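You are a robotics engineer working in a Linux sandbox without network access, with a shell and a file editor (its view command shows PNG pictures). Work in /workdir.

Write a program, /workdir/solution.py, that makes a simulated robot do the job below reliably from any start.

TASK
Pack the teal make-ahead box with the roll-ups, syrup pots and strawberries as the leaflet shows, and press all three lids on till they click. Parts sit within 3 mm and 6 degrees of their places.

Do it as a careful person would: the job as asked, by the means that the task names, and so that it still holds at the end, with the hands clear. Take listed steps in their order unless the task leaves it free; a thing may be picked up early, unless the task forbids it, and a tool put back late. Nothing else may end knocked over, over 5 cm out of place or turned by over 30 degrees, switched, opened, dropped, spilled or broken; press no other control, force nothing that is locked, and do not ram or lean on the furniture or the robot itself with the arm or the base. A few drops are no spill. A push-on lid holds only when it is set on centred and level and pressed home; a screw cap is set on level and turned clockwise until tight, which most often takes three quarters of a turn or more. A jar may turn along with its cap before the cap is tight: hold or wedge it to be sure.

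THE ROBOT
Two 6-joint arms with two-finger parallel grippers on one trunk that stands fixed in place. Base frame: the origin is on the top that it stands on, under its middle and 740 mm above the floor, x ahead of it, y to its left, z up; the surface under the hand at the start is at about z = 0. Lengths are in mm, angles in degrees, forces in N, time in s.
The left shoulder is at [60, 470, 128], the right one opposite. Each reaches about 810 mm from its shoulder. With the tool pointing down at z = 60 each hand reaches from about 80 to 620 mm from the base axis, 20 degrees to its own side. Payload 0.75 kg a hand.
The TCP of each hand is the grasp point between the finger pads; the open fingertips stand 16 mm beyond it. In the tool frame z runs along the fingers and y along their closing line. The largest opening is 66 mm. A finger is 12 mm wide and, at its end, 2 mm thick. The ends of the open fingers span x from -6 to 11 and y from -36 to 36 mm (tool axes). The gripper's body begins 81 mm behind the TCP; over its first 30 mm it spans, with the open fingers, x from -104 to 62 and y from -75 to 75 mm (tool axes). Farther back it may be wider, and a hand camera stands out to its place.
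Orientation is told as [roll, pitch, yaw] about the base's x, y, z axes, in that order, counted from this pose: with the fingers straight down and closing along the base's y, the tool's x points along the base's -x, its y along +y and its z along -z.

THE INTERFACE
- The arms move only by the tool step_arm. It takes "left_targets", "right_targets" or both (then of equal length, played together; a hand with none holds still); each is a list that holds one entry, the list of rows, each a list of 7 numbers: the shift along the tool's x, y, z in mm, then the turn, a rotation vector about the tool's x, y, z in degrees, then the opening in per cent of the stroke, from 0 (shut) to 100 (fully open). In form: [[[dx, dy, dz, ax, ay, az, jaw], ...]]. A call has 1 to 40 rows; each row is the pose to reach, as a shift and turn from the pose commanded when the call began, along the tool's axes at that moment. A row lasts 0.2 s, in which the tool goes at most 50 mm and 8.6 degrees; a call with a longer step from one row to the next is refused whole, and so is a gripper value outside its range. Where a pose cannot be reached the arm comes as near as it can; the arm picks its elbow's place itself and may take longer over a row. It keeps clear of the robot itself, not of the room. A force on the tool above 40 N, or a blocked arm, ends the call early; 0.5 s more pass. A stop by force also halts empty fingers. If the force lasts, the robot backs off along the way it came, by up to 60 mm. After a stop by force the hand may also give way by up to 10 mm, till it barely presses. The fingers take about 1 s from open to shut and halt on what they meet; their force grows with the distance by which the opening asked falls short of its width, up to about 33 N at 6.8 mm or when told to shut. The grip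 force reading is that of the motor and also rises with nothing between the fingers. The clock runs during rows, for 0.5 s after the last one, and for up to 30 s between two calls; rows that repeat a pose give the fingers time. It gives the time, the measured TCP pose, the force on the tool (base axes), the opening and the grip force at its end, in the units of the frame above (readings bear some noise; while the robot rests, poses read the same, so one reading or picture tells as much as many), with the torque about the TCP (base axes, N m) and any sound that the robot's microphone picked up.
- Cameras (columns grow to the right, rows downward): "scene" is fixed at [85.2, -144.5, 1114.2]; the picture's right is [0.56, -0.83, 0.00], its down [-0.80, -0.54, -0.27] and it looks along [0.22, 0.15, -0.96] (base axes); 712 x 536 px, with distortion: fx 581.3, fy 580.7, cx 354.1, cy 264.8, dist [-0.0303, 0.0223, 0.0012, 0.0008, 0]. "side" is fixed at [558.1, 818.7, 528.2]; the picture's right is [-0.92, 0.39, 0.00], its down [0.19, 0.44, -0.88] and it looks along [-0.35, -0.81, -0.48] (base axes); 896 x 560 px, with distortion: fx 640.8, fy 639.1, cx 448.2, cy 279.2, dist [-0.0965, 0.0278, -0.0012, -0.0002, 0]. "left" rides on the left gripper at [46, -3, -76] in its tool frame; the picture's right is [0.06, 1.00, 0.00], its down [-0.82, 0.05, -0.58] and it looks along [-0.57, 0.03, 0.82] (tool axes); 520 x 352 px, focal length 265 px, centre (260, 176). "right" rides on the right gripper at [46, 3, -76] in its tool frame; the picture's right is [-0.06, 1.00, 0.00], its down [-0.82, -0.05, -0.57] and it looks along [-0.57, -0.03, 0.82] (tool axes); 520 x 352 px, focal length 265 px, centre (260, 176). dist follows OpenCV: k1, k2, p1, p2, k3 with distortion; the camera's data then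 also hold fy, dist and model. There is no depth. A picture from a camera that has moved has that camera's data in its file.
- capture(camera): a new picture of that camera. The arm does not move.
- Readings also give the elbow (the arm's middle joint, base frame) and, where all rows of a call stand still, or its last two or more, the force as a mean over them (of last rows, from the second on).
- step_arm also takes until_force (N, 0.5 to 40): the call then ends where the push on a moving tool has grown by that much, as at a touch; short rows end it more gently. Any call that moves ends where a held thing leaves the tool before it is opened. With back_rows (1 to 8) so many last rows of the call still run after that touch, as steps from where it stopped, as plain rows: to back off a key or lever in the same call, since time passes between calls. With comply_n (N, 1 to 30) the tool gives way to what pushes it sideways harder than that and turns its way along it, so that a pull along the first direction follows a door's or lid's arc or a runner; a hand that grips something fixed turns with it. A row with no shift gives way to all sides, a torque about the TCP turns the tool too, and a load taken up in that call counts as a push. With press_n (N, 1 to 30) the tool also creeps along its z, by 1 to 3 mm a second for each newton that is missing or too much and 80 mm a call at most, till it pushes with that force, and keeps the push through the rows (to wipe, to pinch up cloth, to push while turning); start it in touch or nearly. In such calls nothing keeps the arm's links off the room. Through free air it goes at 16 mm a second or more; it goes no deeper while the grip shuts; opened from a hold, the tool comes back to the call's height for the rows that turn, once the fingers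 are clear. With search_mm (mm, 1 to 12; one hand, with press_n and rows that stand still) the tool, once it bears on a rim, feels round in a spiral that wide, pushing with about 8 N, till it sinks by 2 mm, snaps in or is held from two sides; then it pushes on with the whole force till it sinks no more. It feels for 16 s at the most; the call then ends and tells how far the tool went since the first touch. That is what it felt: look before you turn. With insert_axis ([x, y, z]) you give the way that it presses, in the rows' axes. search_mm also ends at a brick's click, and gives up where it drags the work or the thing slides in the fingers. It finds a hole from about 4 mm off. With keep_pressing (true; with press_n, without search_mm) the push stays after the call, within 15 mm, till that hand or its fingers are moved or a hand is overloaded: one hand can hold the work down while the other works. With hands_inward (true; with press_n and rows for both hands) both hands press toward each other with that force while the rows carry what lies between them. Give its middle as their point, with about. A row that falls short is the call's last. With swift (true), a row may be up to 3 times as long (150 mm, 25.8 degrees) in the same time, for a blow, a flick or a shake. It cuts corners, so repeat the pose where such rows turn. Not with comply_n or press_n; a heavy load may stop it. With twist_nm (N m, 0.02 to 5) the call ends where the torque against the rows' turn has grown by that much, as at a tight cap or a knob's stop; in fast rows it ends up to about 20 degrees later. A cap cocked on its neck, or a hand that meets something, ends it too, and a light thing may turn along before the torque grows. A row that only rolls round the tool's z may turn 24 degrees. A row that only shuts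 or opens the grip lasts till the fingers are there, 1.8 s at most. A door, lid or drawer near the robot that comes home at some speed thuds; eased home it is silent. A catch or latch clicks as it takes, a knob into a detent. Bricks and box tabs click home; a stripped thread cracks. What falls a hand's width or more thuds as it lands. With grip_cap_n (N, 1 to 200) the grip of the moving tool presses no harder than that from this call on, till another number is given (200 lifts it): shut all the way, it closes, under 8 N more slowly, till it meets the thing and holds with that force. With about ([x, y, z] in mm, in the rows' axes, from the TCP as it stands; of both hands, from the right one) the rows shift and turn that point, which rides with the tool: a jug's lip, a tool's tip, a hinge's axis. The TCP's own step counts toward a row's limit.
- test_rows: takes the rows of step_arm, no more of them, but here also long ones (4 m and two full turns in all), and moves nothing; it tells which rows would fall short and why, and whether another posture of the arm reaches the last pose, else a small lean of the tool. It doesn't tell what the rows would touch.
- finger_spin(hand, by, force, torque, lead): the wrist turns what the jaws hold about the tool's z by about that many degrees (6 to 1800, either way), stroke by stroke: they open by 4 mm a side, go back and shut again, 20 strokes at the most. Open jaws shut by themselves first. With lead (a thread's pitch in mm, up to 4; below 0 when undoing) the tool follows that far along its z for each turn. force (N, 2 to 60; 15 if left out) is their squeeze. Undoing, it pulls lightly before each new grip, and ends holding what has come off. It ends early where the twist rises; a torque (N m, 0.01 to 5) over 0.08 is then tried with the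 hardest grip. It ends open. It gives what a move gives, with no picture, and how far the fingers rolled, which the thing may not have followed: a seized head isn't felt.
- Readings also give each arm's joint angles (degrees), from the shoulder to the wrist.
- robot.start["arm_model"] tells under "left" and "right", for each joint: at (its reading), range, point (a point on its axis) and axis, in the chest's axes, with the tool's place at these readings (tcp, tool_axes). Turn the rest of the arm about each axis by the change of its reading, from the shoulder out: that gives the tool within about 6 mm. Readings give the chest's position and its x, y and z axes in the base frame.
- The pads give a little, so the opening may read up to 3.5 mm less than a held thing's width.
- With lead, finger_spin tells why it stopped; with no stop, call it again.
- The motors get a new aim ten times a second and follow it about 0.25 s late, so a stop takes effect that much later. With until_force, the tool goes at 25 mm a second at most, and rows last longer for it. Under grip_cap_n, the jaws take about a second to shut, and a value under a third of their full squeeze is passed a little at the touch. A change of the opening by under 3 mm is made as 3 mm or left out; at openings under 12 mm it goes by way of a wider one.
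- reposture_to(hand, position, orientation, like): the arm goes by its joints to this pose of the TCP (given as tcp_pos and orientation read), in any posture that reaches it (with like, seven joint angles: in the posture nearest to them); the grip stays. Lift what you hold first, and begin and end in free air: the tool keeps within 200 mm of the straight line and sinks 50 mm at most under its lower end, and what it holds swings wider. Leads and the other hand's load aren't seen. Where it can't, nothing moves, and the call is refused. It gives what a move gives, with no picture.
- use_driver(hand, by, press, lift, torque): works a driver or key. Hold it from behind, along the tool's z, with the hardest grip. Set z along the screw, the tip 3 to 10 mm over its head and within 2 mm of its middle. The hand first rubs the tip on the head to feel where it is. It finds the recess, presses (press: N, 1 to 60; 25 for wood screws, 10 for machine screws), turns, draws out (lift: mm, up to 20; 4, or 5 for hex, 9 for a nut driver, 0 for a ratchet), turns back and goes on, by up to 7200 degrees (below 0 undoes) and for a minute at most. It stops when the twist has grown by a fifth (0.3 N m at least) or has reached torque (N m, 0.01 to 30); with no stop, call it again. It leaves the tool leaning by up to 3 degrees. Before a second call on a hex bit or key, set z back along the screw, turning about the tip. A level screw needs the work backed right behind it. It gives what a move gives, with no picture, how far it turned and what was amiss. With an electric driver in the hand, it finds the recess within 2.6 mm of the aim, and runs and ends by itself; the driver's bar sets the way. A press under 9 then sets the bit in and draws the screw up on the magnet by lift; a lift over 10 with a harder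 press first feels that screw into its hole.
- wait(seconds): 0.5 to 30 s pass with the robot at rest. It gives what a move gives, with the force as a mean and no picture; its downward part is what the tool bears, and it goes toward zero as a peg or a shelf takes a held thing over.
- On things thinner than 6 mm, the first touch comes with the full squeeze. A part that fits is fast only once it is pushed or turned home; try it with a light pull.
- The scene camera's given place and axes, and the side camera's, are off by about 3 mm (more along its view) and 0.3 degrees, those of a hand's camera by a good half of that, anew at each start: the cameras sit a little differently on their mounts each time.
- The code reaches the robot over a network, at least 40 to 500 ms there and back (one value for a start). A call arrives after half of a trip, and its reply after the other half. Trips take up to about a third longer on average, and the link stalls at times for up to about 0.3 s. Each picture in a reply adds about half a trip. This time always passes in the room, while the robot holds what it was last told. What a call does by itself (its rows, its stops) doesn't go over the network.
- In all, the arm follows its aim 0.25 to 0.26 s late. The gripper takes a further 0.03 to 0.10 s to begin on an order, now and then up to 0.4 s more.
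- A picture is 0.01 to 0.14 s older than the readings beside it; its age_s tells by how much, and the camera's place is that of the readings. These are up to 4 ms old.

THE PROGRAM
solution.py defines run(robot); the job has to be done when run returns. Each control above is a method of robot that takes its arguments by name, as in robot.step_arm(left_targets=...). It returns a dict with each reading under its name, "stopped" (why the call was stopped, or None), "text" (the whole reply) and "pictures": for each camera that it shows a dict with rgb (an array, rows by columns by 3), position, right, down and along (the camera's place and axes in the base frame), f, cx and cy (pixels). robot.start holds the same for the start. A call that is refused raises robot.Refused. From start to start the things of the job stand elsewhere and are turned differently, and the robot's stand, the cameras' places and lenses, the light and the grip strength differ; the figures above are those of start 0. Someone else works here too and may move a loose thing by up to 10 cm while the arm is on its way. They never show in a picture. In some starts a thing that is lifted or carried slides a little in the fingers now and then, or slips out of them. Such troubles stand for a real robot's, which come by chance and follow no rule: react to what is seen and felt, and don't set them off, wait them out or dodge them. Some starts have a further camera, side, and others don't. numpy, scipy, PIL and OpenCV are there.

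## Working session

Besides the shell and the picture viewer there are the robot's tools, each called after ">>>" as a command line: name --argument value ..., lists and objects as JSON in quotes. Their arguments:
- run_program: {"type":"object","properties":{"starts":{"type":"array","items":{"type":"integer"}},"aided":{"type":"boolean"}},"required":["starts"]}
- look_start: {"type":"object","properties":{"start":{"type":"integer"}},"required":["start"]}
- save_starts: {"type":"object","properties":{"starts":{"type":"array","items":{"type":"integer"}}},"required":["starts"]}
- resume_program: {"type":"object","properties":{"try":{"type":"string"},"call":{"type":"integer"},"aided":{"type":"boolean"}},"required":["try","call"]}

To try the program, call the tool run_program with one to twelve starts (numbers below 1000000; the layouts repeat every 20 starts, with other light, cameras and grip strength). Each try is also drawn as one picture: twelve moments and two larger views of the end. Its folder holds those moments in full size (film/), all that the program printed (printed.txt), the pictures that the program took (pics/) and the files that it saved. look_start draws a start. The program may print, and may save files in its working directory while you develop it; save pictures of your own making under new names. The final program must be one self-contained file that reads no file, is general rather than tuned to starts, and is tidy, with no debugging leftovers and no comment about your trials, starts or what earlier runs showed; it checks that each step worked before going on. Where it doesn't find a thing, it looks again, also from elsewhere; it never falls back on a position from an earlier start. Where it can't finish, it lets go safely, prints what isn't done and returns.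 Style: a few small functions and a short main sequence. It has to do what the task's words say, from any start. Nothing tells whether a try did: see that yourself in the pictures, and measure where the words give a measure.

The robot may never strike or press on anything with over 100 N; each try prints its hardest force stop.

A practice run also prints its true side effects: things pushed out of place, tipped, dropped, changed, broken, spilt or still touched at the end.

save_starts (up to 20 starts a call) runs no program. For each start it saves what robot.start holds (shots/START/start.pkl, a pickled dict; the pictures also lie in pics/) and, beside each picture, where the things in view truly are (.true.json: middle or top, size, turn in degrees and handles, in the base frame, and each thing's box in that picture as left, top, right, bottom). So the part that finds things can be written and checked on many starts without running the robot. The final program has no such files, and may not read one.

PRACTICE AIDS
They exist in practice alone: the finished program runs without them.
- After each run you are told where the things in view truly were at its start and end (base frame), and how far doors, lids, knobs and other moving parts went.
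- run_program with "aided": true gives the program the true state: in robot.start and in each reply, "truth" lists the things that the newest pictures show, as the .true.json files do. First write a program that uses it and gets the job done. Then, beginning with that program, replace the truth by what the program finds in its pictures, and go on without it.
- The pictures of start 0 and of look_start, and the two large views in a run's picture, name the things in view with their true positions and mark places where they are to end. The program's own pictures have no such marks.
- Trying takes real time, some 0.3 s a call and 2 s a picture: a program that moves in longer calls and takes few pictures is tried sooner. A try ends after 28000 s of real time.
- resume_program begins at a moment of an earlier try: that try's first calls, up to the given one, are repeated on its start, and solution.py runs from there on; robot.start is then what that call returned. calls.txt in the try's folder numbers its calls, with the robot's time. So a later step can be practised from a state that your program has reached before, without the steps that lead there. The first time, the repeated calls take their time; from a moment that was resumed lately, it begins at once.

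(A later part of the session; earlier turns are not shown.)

```bash
cd /workdir && wc -l dev/src/*.py && cat dev/src/a_geometry.py dev/src/b_vision.py
```

```text
  172 dev/src/a_geometry.py
  206 dev/src/b_vision.py
  204 dev/src/c_parts.py
   70 dev/src/d_belief.py
  234 dev/src/e_arm.py
  255 dev/src/f_room.py
  546 dev/src/g_job.py
 1687 total
"""Packs the make-ahead box as its leaflet shows and presses the three lids on.

The scene camera finds the things; the hand cameras measure them by matching
outlines of known shapes. The same pictures calibrate the arms, whose motor
readings are some degrees off. Lengths are in mm, angles in degrees.
"""
from collections import namedtuple
from contextlib import suppress
from dataclasses import dataclass
from functools import lru_cache
from itertools import islice, product

import cv2
import numpy as np
from numpy.linalg import inv, norm
from scipy import ndimage
from scipy.linalg import block_diag
from scipy.signal import fftconvolve
from scipy.spatial import ConvexHull
from scipy.spatial.transform import Rotation


# ---------------------------------------------------------------- geometry

def pose(place=(0, 0, 0), turn=(0, 0, 0)):
    """A 4 x 4 pose from a place and a rotation vector."""
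    T = np.eye(4)
    T[:3, :3] = cv2.Rodrigues(np.radians(np.asarray(turn, float)))[0]
    T[:3, 3] = place
    return T


def level(x=0, y=0, z=0, yaw=0):
    return pose((x, y, z), (0, 0, yaw))


def twist(T):
    """The place and the rotation vector of a pose, as six numbers."""
    return np.r_[T[:3, 3], Rotation.from_matrix(T[:3, :3]).as_rotvec(degrees=True)]


def nudged(T, step):
    return T @ pose(step[:3], step[3:])


DOWN = pose(turn=(0, 180, 0))


def raised(T, height):
    return level(z=height) @ T


def adjoint(T):
    """Turns small steps of the frame T into steps of the frame that T is told in."""
    R = T[:3, :3]
    return np.block([[R, np.radians(np.cross(T[:3, 3], R, axisb=0, axisc=0))], [0 * R, R]])


def heading(T):
    return np.degrees(np.arctan2(T[1, 0], T[0, 0]))


def upright(T, z=None):
    """The level pose with the same place and heading, or else at this height."""
    return level(T[0, 3], T[1, 3], T[2, 3] if z is None else z, heading(T))


def apart(A, B):
    """The distance between two poses, seen from above."""
    return norm(A[:2, 3] - B[:2, 3])


def wrap(angle, period=360):
    return (angle + period / 2) % period - period / 2


def carried(T, points):
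    return np.asarray(points, float) @ T[:3, :3].T + T[:3, 3]


def variances(*spreads):
    return np.diag(np.square(np.array(spreads, float)))


def block(xs, ys, zs):
    return np.array([(x, y, z) for x in xs for y in ys for z in zs], float)


def lathe(profile, sides=32):
    """The corners of a round solid from its (radius, height) profile."""
    a = np.arange(sides) * 2 * np.pi / sides
    return np.vstack([np.c_[r * np.cos(a), r * np.sin(a), np.full(sides, z)] for r, z in profile])


def rounded(x, y, radius, profile, steps=3):
    """Copies of an (outset, height) profile round a rectangle with round corners."""
    out, z = np.array(profile, float).T
    loop = []
    for k, (sx, sy) in enumerate([(1, 1), (-1, 1), (-1, -1), (1, -1)]):
        for a in (k + np.linspace(0, 1, steps + 1)) * np.pi / 2:
            loop.append(np.c_[sx * (x - radius) + (radius + out) * np.cos(a),
                              sy * (y - radius) + (radius + out) * np.sin(a), z])
    return loop


def wall(loop):
    """The convex pieces between neighbouring profiles of a closed loop."""
    return [np.r_[a, b] for a, b in zip(loop, loop[1:] + loop[:1]) if norm(a - b) > 1e-6]


class Shape:
    """A union of convex solids, with sample points along its edges."""

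    def __init__(self, solids, spacing=3.0):
        hulls = [ConvexHull(points) for points in solids]
        self.corners = [h.points[h.vertices] for h in hulls]
        self.planes = [np.unique(h.equations.round(5), axis=0) for h in hulls]
        every = np.vstack(self.corners)
        self.bounds = block(*zip(every.min(0), every.max(0)))
        samples = []
        for k, hull in enumerate(hulls):
            rows = self._edge_samples(hull, spacing)
            for planes in self.planes[:k] + self.planes[k + 1:]:
                rows = rows[(rows[:, :3] @ planes[:, :3].T + planes[:, 3]).max(1) > 0.02]
            samples.append(rows)
        samples = np.vstack(samples)
        self.points, self.along, self.face_a, self.face_b = np.split(samples[:, :12], 4, axis=1)
        self.length, self.broad_a, self.broad_b = samples[:, 12], samples[:, 13] > 20, samples[:, 14] > 20
        self.sharp = (self.face_a * self.face_b).sum(1) < 0.6

    @staticmethod
    def _edge_samples(hull, spacing):
        rows, normals = [], hull.equations[:, :3]
        for i, triangle in enumerate(hull.simplices):
            for corner, j in enumerate(hull.neighbors[i]):
                if j > i and normals[i] @ normals[j] < 0.9999:
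                    a, b = hull.points[np.delete(triangle, corner)]
                    size = norm(b - a)
                    n = max(1, round(size / spacing))
                    breadths = norm(np.cross(hull.points[hull.simplices[[i, j]]] - a, b - a), axis=2).max(1) / size
                    rows += [[*(a + (b - a) * (m + 0.5) / n), *(b - a) / size,
                              *normals[i], *normals[j], size / n, *breadths] for m in range(n)]
        return np.array(rows)

    @staticmethod
    def _near(seen, rays, grow):
        """Which rays pass through the rectangle round these points of a camera's frame."""
        if seen[:, 2].min() < 5:
            return np.full(len(rays), seen[:, 2].max() > 5)
        flat, margin = seen[:, :2] / seen[:, 2:], (2 * abs(grow) + 0.1) / seen[:, 2].min()
        return ((rays[:, :2] > flat.min(0) - margin) & (rays[:, :2] < flat.max(0) + margin)).all(1)

    def depth(self, T, rays, grow=0.0):
        """How deep the rays (x, y, 1) of a camera go before they meet the shape at T."""
        depth, back = np.full(len(rays), np.inf), inv(T)
        if not self._near(carried(T, self.bounds), rays, grow).any():
            return depth
        origin, ways = back[:3, 3], rays @ back[:3, :3].T
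        for corners, planes in zip(self.corners, self.planes):
            near = self._near(carried(T, corners), rays, grow)
            if near.any():
                slope = ways[near] @ planes[:, :3].T + 1e-12
                t = -(planes[:, :3] @ origin + planes[:, 3] - grow) / slope
                enter, leave = np.where(slope < 0, t, 0).max(1), np.where(slope > 0, t, np.inf).min(1)
                depth[near] = np.minimum(depth[near], np.where(enter < leave, enter, np.inf))
        return depth

    def gap(self, points):
        """About how far the nearest of these points is from the shape, up to 15; negative inside."""
        low, high = self.bounds[0] - 15, self.bounds[-1] + 15
        points = points[((points > low) & (points < high)).all(1)]
        return min((points @ planes[:, :3].T + planes[:, 3]).max(1).min(initial=15) for planes in self.planes)


# ---------------------------------------------------------------- pictures

GRAZE = 0.3
WOOD = np.array([190, 152, 110])
WOOD_RANGE = ((18, 46), (0.25, 0.58), (60, 252))


def in_range(image, bounds):
    """From 0 to 1: whether colours lie within soft bounds of hue, saturation and value."""
    hsv = cv2.cvtColor(image.astype(np.float32), cv2.COLOR_RGB2HSV)
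    hsv[..., 0] = (hsv[..., 0] + 60) % 360 - 60
    low, high = np.array(bounds, float).T
    return np.clip(np.minimum(hsv - low, high - hsv) / (4, 0.12, 50) + 0.5, 0, 1).prod(-1)


class View:
    """A picture without distortion."""

    def __init__(self, picture):
        rgb = picture["rgb"]
        self.focal = picture["f"]
        self.centre = np.array([picture["cx"], picture["cy"]]) - 0.5
        if picture.get("dist") is not None:
            u, v = self.centre
            given = np.array([[self.focal, 0, u], [0, picture["fy"], v], [0, 0, 1]])
            ideal = np.array([[self.focal, 0, u], [0, self.focal, v], [0, 0, 1]])
            rgb = cv2.undistort(rgb, given, np.array(picture["dist"], float), None, ideal)
        self.image = cv2.GaussianBlur(rgb.astype(np.float32), (0, 0), 0.6)
        self.size = np.array(rgb.shape[1::-1])
        turn = Rotation.from_matrix(np.c_[picture["right"], picture["down"], picture["along"]])
        self.told_pose = pose(picture["position"], turn.as_rotvec(degrees=True))

    def pixels(self, points):
        return points[..., :2] / points[..., 2:] * self.focal + self.centre

    def rays(self, pixels):
        return np.c_[(pixels - self.centre) / self.focal, np.ones(len(pixels))]

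    def holds(self, pixels):
        return ((pixels > 3) & (pixels < self.size - 4)).all(-1)

    def colours(self, pixels):
        return cv2.remap(self.image, pixels.astype(np.float32), None, cv2.INTER_LINEAR,
                         borderMode=cv2.BORDER_REPLICATE)

    def likeness(self, bounds):
        """How well each pixel lies in a colour range, with the table top as a white card."""
        wood = in_range(self.image, WOOD_RANGE) > 0.5
        gain = WOOD / np.median(self.image[wood], axis=0) if wood.mean() > 0.03 else 1
        return in_range(self.image * gain, bounds)


class Outline:
    """The edges of a shape that a view shows, given the shape's pose T in the camera."""

    def __init__(self, view, shape, T, covers=()):
        points, turn = carried(T, shape.points), T[:3, :3]
        rays = points @ turn / norm(points, axis=1, keepdims=True)
        a, b = -(shape.face_a * rays).sum(1), -(shape.face_b * rays).sum(1)
        drawn = np.where(shape.sharp, (a > 0) | (b > 0), a * b < 0)
        # A broad face at a grazing angle mirrors what lies beyond it, so its far edge does not show.
        mirror = (np.maximum(a, b) < GRAZE) & np.where(a > b, shape.broad_a, shape.broad_b)
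        i = np.flatnonzero(drawn & ~mirror & (points[:, 2] > 20))
        i = i[view.holds(view.pixels(points[i]))]
        for cover, place, grow in [*covers, (shape, T, -0.1)]:
            i = i[cover.depth(place, points[i] / points[i, 2:], grow) > points[i, 2] - 0.3]
        points, self.index = points[i], i
        self.pixels, self.play = view.pixels(points), 0.3 * view.focal / points[:, 2]
        step = view.pixels(points + 0.1 * shape.along[i] @ turn.T) - self.pixels + 1e-9
        self.tangent = step / norm(step, axis=1, keepdims=True)
        self.normal = self.tangent @ [[0, 1], [-1, 0]]
        inside = [np.isfinite(shape.depth(T, view.rays(self.pixels + s * self.normal))) for s in (0.6, -0.6)]
        self.normal[inside[0]] *= -1
        self.outer = inside[0] != inside[1]
        self.weight = np.minimum(10 * norm(step, axis=1) * shape.length[i], 6) * np.where(self.outer, 1, 0.3)
        pull = np.c_[self.normal, -(self.normal * points[:, :2]).sum(1) / points[:, 2]]
        pull = pull * view.focal / points[:, 2:] @ turn
        self.slopes = np.c_[pull, np.radians(np.cross(shape.points[i], pull))]

    def evidence(self, view, tints, reach):
        """Where edges cross each sample's normal, and how much each looks like the shape's."""
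        steps = np.arange(-2 * reach - 6, 2 * reach + 7) / 2
        line = self.pixels[:, None] + steps[:, None] * self.normal[:, None]
        strips = [view.colours(line + s * self.tangent[:, None]) for s in (-1, 0, 1)]
        colour = sum(strips) / 3
        scale = ndimage.uniform_filter1d(colour.mean(2), 9, axis=1) + 40
        change = norm(np.roll(colour, -1, 1) - np.roll(colour, 1, 1), axis=2) / scale
        sideways = norm(strips[2] - strips[0], axis=2) / scale / 2
        before, after = np.roll(change, 1, 1), np.roll(change, -1, 1)
        peak = (change > before) & (change >= after) & (abs(steps) <= reach)
        offset = steps + peak * 0.25 * (before - after) / np.minimum(before - 2 * change + after, -1e-6)
        hues = np.array([tint(colour) for tint in tints])
        drop = np.clip((np.roll(hues, 4, 2) - np.roll(hues, -4, 2)).max(0), -0.2, 0.8)
        likeness = np.where(self.outer[:, None], 0.2 + drop, 0.6)
        return offset, peak * likeness * change ** 2 / (change ** 2 + 4 * sideways ** 2 + 0.04 ** 2)


def best_guess(outline, strength, doubt, reach):
    """The step of pose, among those that the doubt allows, that lays most samples on edges."""
    random = np.random.default_rng(0)
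    rows, middle = np.arange(len(strength))[:, None], strength.shape[1] // 2
    mean, spread, firmness = np.zeros(6), doubt, inv(doubt)
    for blur in np.geomspace(max(reach / 5, 1.5), 0.8, 6):
        field = np.minimum(ndimage.gaussian_filter1d(strength, 2 * blur, axis=1) * 5 * blur, 1)
        guesses = random.multivariate_normal(mean, spread, 600, check_valid="ignore")
        columns = np.clip(np.rint(2 * outline.slopes @ guesses.T).astype(int) + middle, 0, 2 * middle)
        score = 0.1 * outline.weight @ field[rows, columns] - 0.5 * (guesses @ firmness * guesses).sum(1)
        best = guesses[np.argsort(score)[-30:]]
        mean, spread = best[-8:].mean(0), 1.5 * np.cov(best.T)
    return mean


Fit = namedtuple("Fit", "pose information pull share score length surprise")


def match(view, shape, tints, T, doubt, covers=()):
    """Lays a shape on its edges, starting from T with the covariance doubt.

    Gives the pose, the information and the pull that the edges have on it, and how much
    they confirm of the silhouette (share) and of the whole length of edges in view (score);
    None if little is in view.
    """
    expected, firmness = T, inv(doubt)
    for stage in range(4):
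        outline = Outline(view, shape, T, covers)
        if outline.weight.sum() < 25:
            return None
        J = outline.slopes
        if stage == 0:
            reach = int(np.clip(3 * np.sqrt(np.percentile((J @ doubt * J).sum(1), 80)), 3, 60))
            T = nudged(T, best_guess(outline, outline.evidence(view, tints, reach)[1], doubt, reach))
            continue
        offset, strength = outline.evidence(view, tints, 7)
        step, so_far = np.zeros(6), twist(inv(expected) @ T)
        for blur in np.geomspace(2.5 / stage, 0.6, 6):
            miss, width = offset - (J @ step)[:, None], np.hypot(blur, outline.play)
            vote = strength * np.exp(-0.5 * (miss / width[:, None]) ** 2)
            total = vote.sum(1)
            weight = outline.weight * total / (total + 0.15) / (15 * width ** 2)
            information = J.T @ (J * weight[:, None])
            pull = J.T @ (weight * (vote * miss).sum(1) / (total + 1e-9))
            step += np.linalg.solve(information + firmness, pull - firmness @ (so_far + step))
        T = nudged(T, step)
    confirmed = np.minimum(total / np.where(outline.outer, 0.6, 0.45), 1)
    share, score = (np.average(confirmed, weights=outline.weight * k + 1e-6) for k in (outline.outer, 1))
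    shift = twist(inv(expected) @ T)
    return Fit(T, information, firmness @ shift, share, score, outline.weight.sum(), shift @ firmness @ shift)


CELL = 2.5
TABLE = np.stack(np.meshgrid(np.arange(-40, 600, CELL), np.arange(-620, 660, CELL), indexing="ij"), -1)
OPEN_TABLE = (TABLE[..., 0] < 540) & (norm(TABLE, axis=2) > 130)


def footprint(solids, yaw):
    """A pattern that is positive under the solids and negative round them."""
    corners = [carried(level(yaw=yaw), solid)[:, 1::-1] / CELL for solid in solids]
    half = int(abs(np.vstack(corners)).max()) + 7

    def filled(groups):
        mask = np.zeros((2 * half + 1, 2 * half + 1), np.uint8)
        for points in groups:
            cv2.fillConvexPoly(mask, cv2.convexHull(np.rint((points + half) * 8).astype(np.int32)), 1, shift=3)
        return mask

    inside, distance = filled(corners), ndimage.distance_transform_edt(1 - filled([np.vstack(corners)]))
    round_it = (distance > 1) & (distance < 5)
    return (inside / inside.sum() - round_it / round_it.sum()).astype(np.float32)


def roundness(plan, radius):
    """Up to 1: how much of a circle round each cell the edges of a picture follow."""
    slopes = cv2.Sobel(plan, -1, 1, 0) + 1j * cv2.Sobel(plan, -1, 0, 1)
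    edges = (slopes ** 2).sum(-1)
    edges /= abs(edges) + (0.5 * plan.mean(-1) + 20) ** 2
    steps = np.arange(-12, 13) * CELL
    ways = steps + 1j * steps[:, None]
    ring = np.exp(-((abs(ways) - radius) / CELL) ** 2 - 2j * np.angle(ways))
    return fftconvolve(edges, ring / abs(ring).sum(), "same").real


def likely_places(view, camera, kind):
    """Where a kind of thing stands out in its colour or by its round rim: (x, y, yaw), the likeliest first."""
    solids = kind.solids[:kind.coloured]
    corners = np.vstack(solids)
    likeness = np.max([view.likeness(colour) for colour in kind.colours], axis=0)
    layers, plans = np.dstack([kind.tints[0](view.image), likeness]).astype(np.float32), []
    for z in [kind.top] if kind.rim else np.linspace(corners[:, 2].min(), corners[:, 2].max(), 5)[2:]:
        seen = carried(inv(camera), np.dstack([TABLE, np.full(TABLE.shape[:2], z + 3 - kind.bottom)]))
        pixels = view.pixels(np.maximum(seen, (-np.inf, -np.inf, 1))).astype(np.float32)
        plans.append(cv2.remap(layers, pixels, None, cv2.INTER_LINEAR, borderMode=cv2.BORDER_REPLICATE))
    plan = np.mean(plans, axis=0)
    yaws = [0] if len(kind.turns) > 2 else np.arange(0, 180, np.degrees(5 / abs(corners[:, :2]).max()))
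    patterns = [footprint(solids, yaw) for yaw in yaws]
    coloured = plan[..., 1] * (view.holds(pixels) & OPEN_TABLE)
    scores = np.array([cv2.filter2D(coloured, -1, pattern.clip(0)) for pattern in patterns])
    if kind.rim:
        scores = (roundness(view.colours(pixels), kind.rim) - 0.4) * np.clip(2.5 * scores, 0, 1)
    else:
        scores *= [cv2.filter2D(plan.sum(-1), -1, pattern) for pattern in patterns]
    best, room = scores.max(0), max(13, int(np.ptp(corners[:, :2], axis=0).min() / CELL))
    peaks = np.argwhere((best == ndimage.maximum_filter(best, room)) & (best > 0.04))
    peaks = sorted(map(tuple, peaks), key=lambda cell: -best[cell])
    return [(*TABLE[i, j], yaws[scores[:, i, j].argmax()]) for i, j in peaks]
```

```bash
cd /workdir && cat dev/src/c_parts.py dev/src/d_belief.py
```

```text
# ---------------------------------------------------------------- the parts
# A part's origin is the middle of its underside, a roll-up's is on its axis.
# The box's x points to its pot end.

SIGNS = (-1, 1)
TRAY_FLOOR = 4.3


def box_solids():
    solids = wall(rounded(114.8, 93, 6.8, [(-3.2, 0), (0, 3.2), (0, 55.2), (-0.8, 56), (-2.2, 56),
                                           (-3, 55.2), (-3, 0.5)]))
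    ring = wall(rounded(21.65, 21.65, 21.65, [(0, 1), (0, 10.9), (-2.15, 10.9), (-2.15, 1)], 4))
    for s in SIGNS:
        solids += [block((17, 58), (s * y - 1.43, s * y + 1.43), (1, 13)) for y in (20.55, 73.55)]
        solids += [block((56.6, 59.4), (s * 19.4, s * 74.7), (1, 13.01))]
        solids += [block((8.1 + k * 2.6, 8.1 + k * 5.45), (s * 83.3, s * 91), (1, 42.5)) for k in SIGNS]
        solids += [block((106, 113), (s * 2.6, s * 5.45), (1, 42.5))]
        solids += [piece + (83.2, s * 47, 0) for piece in ring]
    return solids + [block((-112.3, 112.3), (-90.5, 90.5), (0.6, 3))]


def divider_solids(half, ribs):
    plate = np.r_[block((4.7 - half, half - 4.7), (-2, 2), [0]), block((-half, half), (-2, 2), (4.7, 46))]
    return [plate] + [block((s * 2.6, s * 5.5), (-6, 6), (0.2, 38.5)) for s in SIGNS if ribs]


def rack_solids():
    solids = [block((-54, 54), (-86, 86), (0, 3)), block((-29.8, 29.8), (-1.8, 1.8), (1, 40))]
    for s in SIGNS:
        for k in SIGNS:
            solids += [block((s * 50.9, s * 53.9), (k * 12, k * 79), (1, 12))]
            solids += [block((s * 31.2, s * 36.9), (k * y - 1.85, k * y + 1.85), (1, 15))
                       for y in (10.5, 41.65, 48.6, 79.7)]
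    return solids


def roll_solids():
    profile = [(10.7, -47.6), (12.8, -44.8), (12.8, 44.8), (10.7, 47.6)]
    return [lathe(profile)[:, [2, 0, 1]]]


def pot_solids():
    collar = rounded(21.4, 21.4, 21.4, [(0, 26.5), (0, 33), (-1.9, 33), (-1.9, 26.5)], 6)
    return [lathe([(18.3, 0), (19.4, 26.6)])] + wall(collar)


def berry_solids():
    profile = [(7.4, -18.5), (11.1, -17.5), (15.1, -12), (16.6, -5), (15.4, 2), (13.2, 9), (9.7, 16),
               (5.6, 22), (1.5, 23.6)]
    lying = level(-0.95, -0.3, 14.2, -9.3) @ pose(turn=(0, 24.2, 0))
    return [carried(lying, lathe(profile, 24)[:, [2, 0, 1]])]


def handle_solids():
    return [np.vstack(rounded(34.8, 7.8, 2, [(0, 12), (0, 25.3), (-1.7, 27)], 2))]


def tray_solids():
    rim = [(-1, 0), (0, 3), (0, 9.5), (-1, 10.5), (-2.5, 10.5), (-3.5, 9.5), (-4, 0.2)]
    return wall(rounded(160, 155, 14, rim)) + [np.vstack(rounded(158, 153, 12, [(0, 0.1), (0, TRAY_FLOOR)]))]


def both_fingers(finger, opening):
    return [(np.array(finger) + (0, opening / 2, 0)) * (1, s, 1) for s in SIGNS]


PAD = (3, 0, 16)          # the middle of the fingertips, in the tool's frame
FINGER_OUTLINE = [(8.75, 0, 16), (-1.5, 0, 16), (23.2, 36.7, -60), (-29.85, 7.9, -62)]
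FINGER = np.r_[block((-1.5, 8.75), (0, 1.5), [16]), block((-18, 18), (1, 18.5), [-24]),
               block((-28, 29), (2.5, 26), [-48]), block((-22, 22), (3, 26), [-78])]
HAND = [block((-22, 22), (-75, 75), (-105, -78.5)), block((-35, 25), (-30, 30), (-240, -100)),
        block((-104, -30), (-32, 32), (-150, -101))]
CAMERA = block((30, 70), (-24, 24), (-100, -62))
HAND_SKIN = Shape(HAND + [CAMERA], 25).points


@lru_cache
def hand_shape(opening):
    return Shape(both_fingers(FINGER, opening) + HAND + [CAMERA], 5)


def contrast(more, less, gain):
    """A tint that tells how much the colour channels 'more' outweigh the channels 'less'."""
    def tint(colours):
        a, b = colours[..., more].mean(-1), colours[..., less].mean(-1)
        return gain * (a - b) / (a + b + 20)
    return tint


def teal(colours):
    return np.clip(contrast([1, 2], [0], 5)(colours), -0.1, 1)


def white(colours):
    return np.log(colours.min(-1) + 20)


def bright(colours):
    return 2 * white(colours)


def golden(colours):
    red, green, blue = np.moveaxis(colours, -1, 0)
    hue = (green - blue) / (abs(red - blue) + 3) + 0.3 * blue / (red + 5)
    return np.clip(np.minimum(WARM(colours), 7.5 * (hue - 0.45)), -0.3, 2)


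def yellow(colours):
    red, green, blue = np.moveaxis(colours, -1, 0)
    return np.clip(4 * np.minimum(2 * green - red - blue, red - blue) / (green + 20), -0.1, 2.5)


def black(colours):
    return np.clip((110 - colours.max(-1)) / 50, 0, 1)


WARM, COOL, RED = contrast([0], [2], 2.5), contrast([2], [0], 4), contrast([0], [1], 2.5)
TEAL_RANGE = ((160, 200), (0.36, 2), (20, 999))
WHITE_RANGE = ((-99, 999), (-1, 0.36), (105, 999))
ROUND, HALVES = range(0, 360, 15), (0, 180)


@dataclass(eq=False)
class Kind:
    """A kind of thing: how it looks, and how it is held."""

    name: str
    count: int
    solids: list
    tints: list               # functions of colour, one of which falls across its silhouette
    colours: list             # bounds of hue, saturation and value
    coloured: int = 1         # so many of the first solids show those colours
    rim: float = 0            # the radius of a round rim by which it is told sooner than by colour
    clear: tuple = ()         # further solids, which are milky and show no sure outline
    turns: tuple = HALVES     # the turns about z that leave it the same
    twins: tuple = (0,)       # the turns at which it looks much alike
    holds: tuple = ()         # x, y, z where the fingers may close on it, and the yaw of their closing line from y
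    past: float = 0           # how far the fingertips go past that point
    peek: float = 0           # how far back the open hand has to stay for its camera to see the near end
    width: float = 0          # between the fingers
    squeeze: float = 200      # N
    leans: tuple = ((0, 0, 0),)  # how the tool may lean sideways and backward, and twist
    slants: tuple = ()        # further leans, good only for fishing it out of a corner
    soft: bool = False        # it flattens in the grip
    vague: float = 0          # the share by which its size may seem to differ
    swing: tuple = (0.3, 2.5, 0.3)  # how far it is apt to turn between the fingers, in the tool's axes
    axes: tuple = (0, 2)      # those of its axes whose direction can be seen

    def __post_init__(self):
        self.shape = Shape(self.solids)
        self.body = Shape([*self.solids, *self.clear]) if self.clear else self.shape
        self.bottom, self.top = self.body.bounds[[0, -1], 2]

    def doubt(self, shift, rise, tilt):
        """A covariance of its pose, with a yaw that moves its ends about as far as the shift."""
        yaw = 0 if self.turns is ROUND else np.degrees(0.8 * shift / abs(self.shape.bounds[:, :2]).max())
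        return variances(shift, shift, rise, tilt, tilt, yaw + 0.1)

    def grips(self, leans):
        """The poses in which the tool can hold it, apart from those that its symmetry gives."""
        spins = HALVES if len(self.turns) == 1 else [0]
        return [level(*hold) @ level(yaw=spin) @ pose(turn=lean) @ DOWN @ pose((-PAD[0], 0, self.past - PAD[2]))
                for hold, spin, lean in product(self.holds, spins, leans)]

    def encloses(self, other, T):
        """Whether the middle of another kind of thing at T lies within its bounds."""
        middle, bounds = carried(T, other.shape.bounds.mean(0)), self.body.bounds
        return (abs(middle - bounds.mean(0)) < np.ptp(bounds, axis=0) / 2 + 2).all()

    def fills(self, opening):
        """Whether fingers that have shut to this opening hold it."""
        return max(1.5, self.width - 8) < opening < self.width + 3


TRAY = Kind("tray", 2, tray_solids(), [COOL], [((-99, 999), (-1, 0.35), (35, 999))], coloured=16, twins=(0, 90))
BOX = Kind("box", 1, box_solids(), [teal], [TEAL_RANGE], coloured=16, turns=(0,), twins=HALVES, vague=0.006,
           holds=[(-113.3, 0, 42, 90), (-14, 91.5, 42), (-14, -91.5, 42)], past=12, width=3, swing=(3, 3, 1))
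LID = Kind("box lid", 1, handle_solids(), [teal], [TEAL_RANGE],
           clear=[block((-118.5, 118.5), (-96.5, 96.5), (0, 12))],
           holds=[(0, 0, 21)], past=4, width=15.6, leans=[(0, lean, 0) for lean in (0, -14, 14)])
RACK = Kind("rack", 1, rack_solids(), [WARM], [((17, 31), (0.5, 2), (90, 999))],
            holds=[(0, 0, 30)], past=10, width=3.6)
LONG = Kind("long divider", 1, divider_solids(88.5, True), [white], [WHITE_RANGE],
            holds=[(0, 0, 32)], past=6, width=12, leans=[(0, lean, 0) for lean in (0, -20, 20)])
SHORT = Kind("short divider", 1, divider_solids(50, False), [white], [WHITE_RANGE],
             holds=[(0, 0, 37)], past=10, width=4, leans=[(0, lean, 0) for lean in (0, -20, 20)])
ROLL = Kind("roll-up", 4, roll_solids(), [golden], [((27, 40), (0.56, 2), (40, 999))], axes=(0,),
            holds=[(0, 0, 0), (-9, 0, 1.5), (9, 0, 1.5)], past=5, peek=13, width=25.6, squeeze=1.5, soft=True, vague=0.015,
            leans=[(lean, 0, 0) for lean in (0, -11, 11, -17, 17)])
CAP = Kind("pot lid", 2, [lathe([(24.1, 0), (24.1, 10.5)])], [yellow], [((39, 62), (0.52, 2), (60, 999))],
           turns=ROUND, axes=(2,), holds=[(0, 0, 6)], past=3.5, width=48, squeeze=8,
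           leans=[(0, lean, 0) for lean in (0, 12, 24)])
BERRY = Kind("strawberry", 2, berry_solids(), [RED], [((-15, 12), (0.5, 2), (30, 999))],
             turns=(0,), twins=range(0, 360, 30), axes=(0,),
             holds=[(0, 0, 11.2, 90)], past=6.5, width=43, squeeze=5, swing=(1, 0, 1), vague=0.025,
             leans=[(0, lean, 0) for lean in (0, -10, 10)],
             slants=list(product((0, -12, 12), (0, -12, 12), (0, -20, 20))))
POT = Kind("syrup pot", 2, pot_solids(), [contrast([0], [1], 5), bright],
           [((8, 29), (0.25, 2), (40, 999)), WHITE_RANGE],     # glare may turn the syrup white
           rim=20, turns=ROUND, axes=(2,), holds=[(0, 0, 29.5)], past=7, width=42, squeeze=8,
           leans=[(0, lean, 0) for lean in (0, -12)])
KINDS = [TRAY, BOX, LID, RACK, ROLL, CAP, BERRY, LONG, SHORT, POT]


# ---------------------------------------------------------------- what is where

class Belief:
    """A Kalman filter over the poses of cameras and things and the errors of the arms."""

    def __init__(self):
        self.links, self.doubt = [], np.zeros((0, 0))

    def add(self, link, doubt):
        self.links.append(link)
        self.doubt = block_diag(self.doubt, doubt)
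        return slice(len(self.doubt) - len(doubt), len(self.doubt))

    def between(self, camera, thing):
        """The thing's pose in the camera, its slopes in the filter's state, and its covariance."""
        place = thing.place()
        J = thing.slopes(place) - camera.slopes(place)
        T = inv(camera.place()) @ place
        shake = adjoint(inv(T)) @ variances(0.2, 0.2, 0.3, 0.05, 0.05, 0.05) @ adjoint(inv(T)).T
        misfit = variances(*[norm(T[:3, 3]) / 1200] * 3, 0.1, 0.1, 0.1)
        misfit[:3, :3] += np.outer(inv(T)[:3, 3], inv(T)[:3, 3]) * thing.vague ** 2
        return T, J, J @ self.doubt @ J.T + shake + misfit

    def update(self, camera, thing, fit):
        so_far = np.zeros(len(self.doubt))
        for _ in range(3):
            T, J, spread = self.between(camera, thing)
            gain = self.doubt @ J.T @ inv(np.eye(6) + fit.information @ spread)
            total = gain @ (fit.information @ (twist(inv(T) @ fit.pose) + J @ so_far) + fit.pull)
            for link in self.links:
                link.correct((total - so_far)[link.span])
            so_far = total
        self.doubt -= gain @ fit.information @ J @ self.doubt
        self.doubt = (self.doubt + self.doubt.T) / 2


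class Link:
    """A frame with an uncertain pose, fixed in the room or riding on a parent link."""

    def __init__(self, belief, T, doubt, parent=None, vague=0):
        self.belief, self.pose, self.parent, self.vague = belief, T, parent, vague
        self.span = belief.add(self, doubt)

    def place(self):
        return self.parent.place() @ self.pose if self.parent else self.pose

    def ancestors(self):
        return [self.parent, *self.parent.ancestors()] if self.parent else []

    def own_slopes(self):
        return np.eye(6)

    def slopes(self, frame):
        """How a frame that rides on this link moves with the filter's state."""
        J = self.parent.slopes(frame) if self.parent else np.zeros((6, len(self.belief.doubt)))
        J[:, self.span] = adjoint(inv(frame) @ self.place()) @ self.own_slopes()
        return J

    def correct(self, step):
        self.pose = nudged(self.pose, step)

    def loosen(self, doubt):
        self.belief.doubt[self.span, self.span] += doubt

    def restart(self, T, doubt, parent=None):
        self.pose, self.parent = T, parent
        self.belief.doubt[self.span] = self.belief.doubt[:, self.span] = 0
        self.loosen(doubt)
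```

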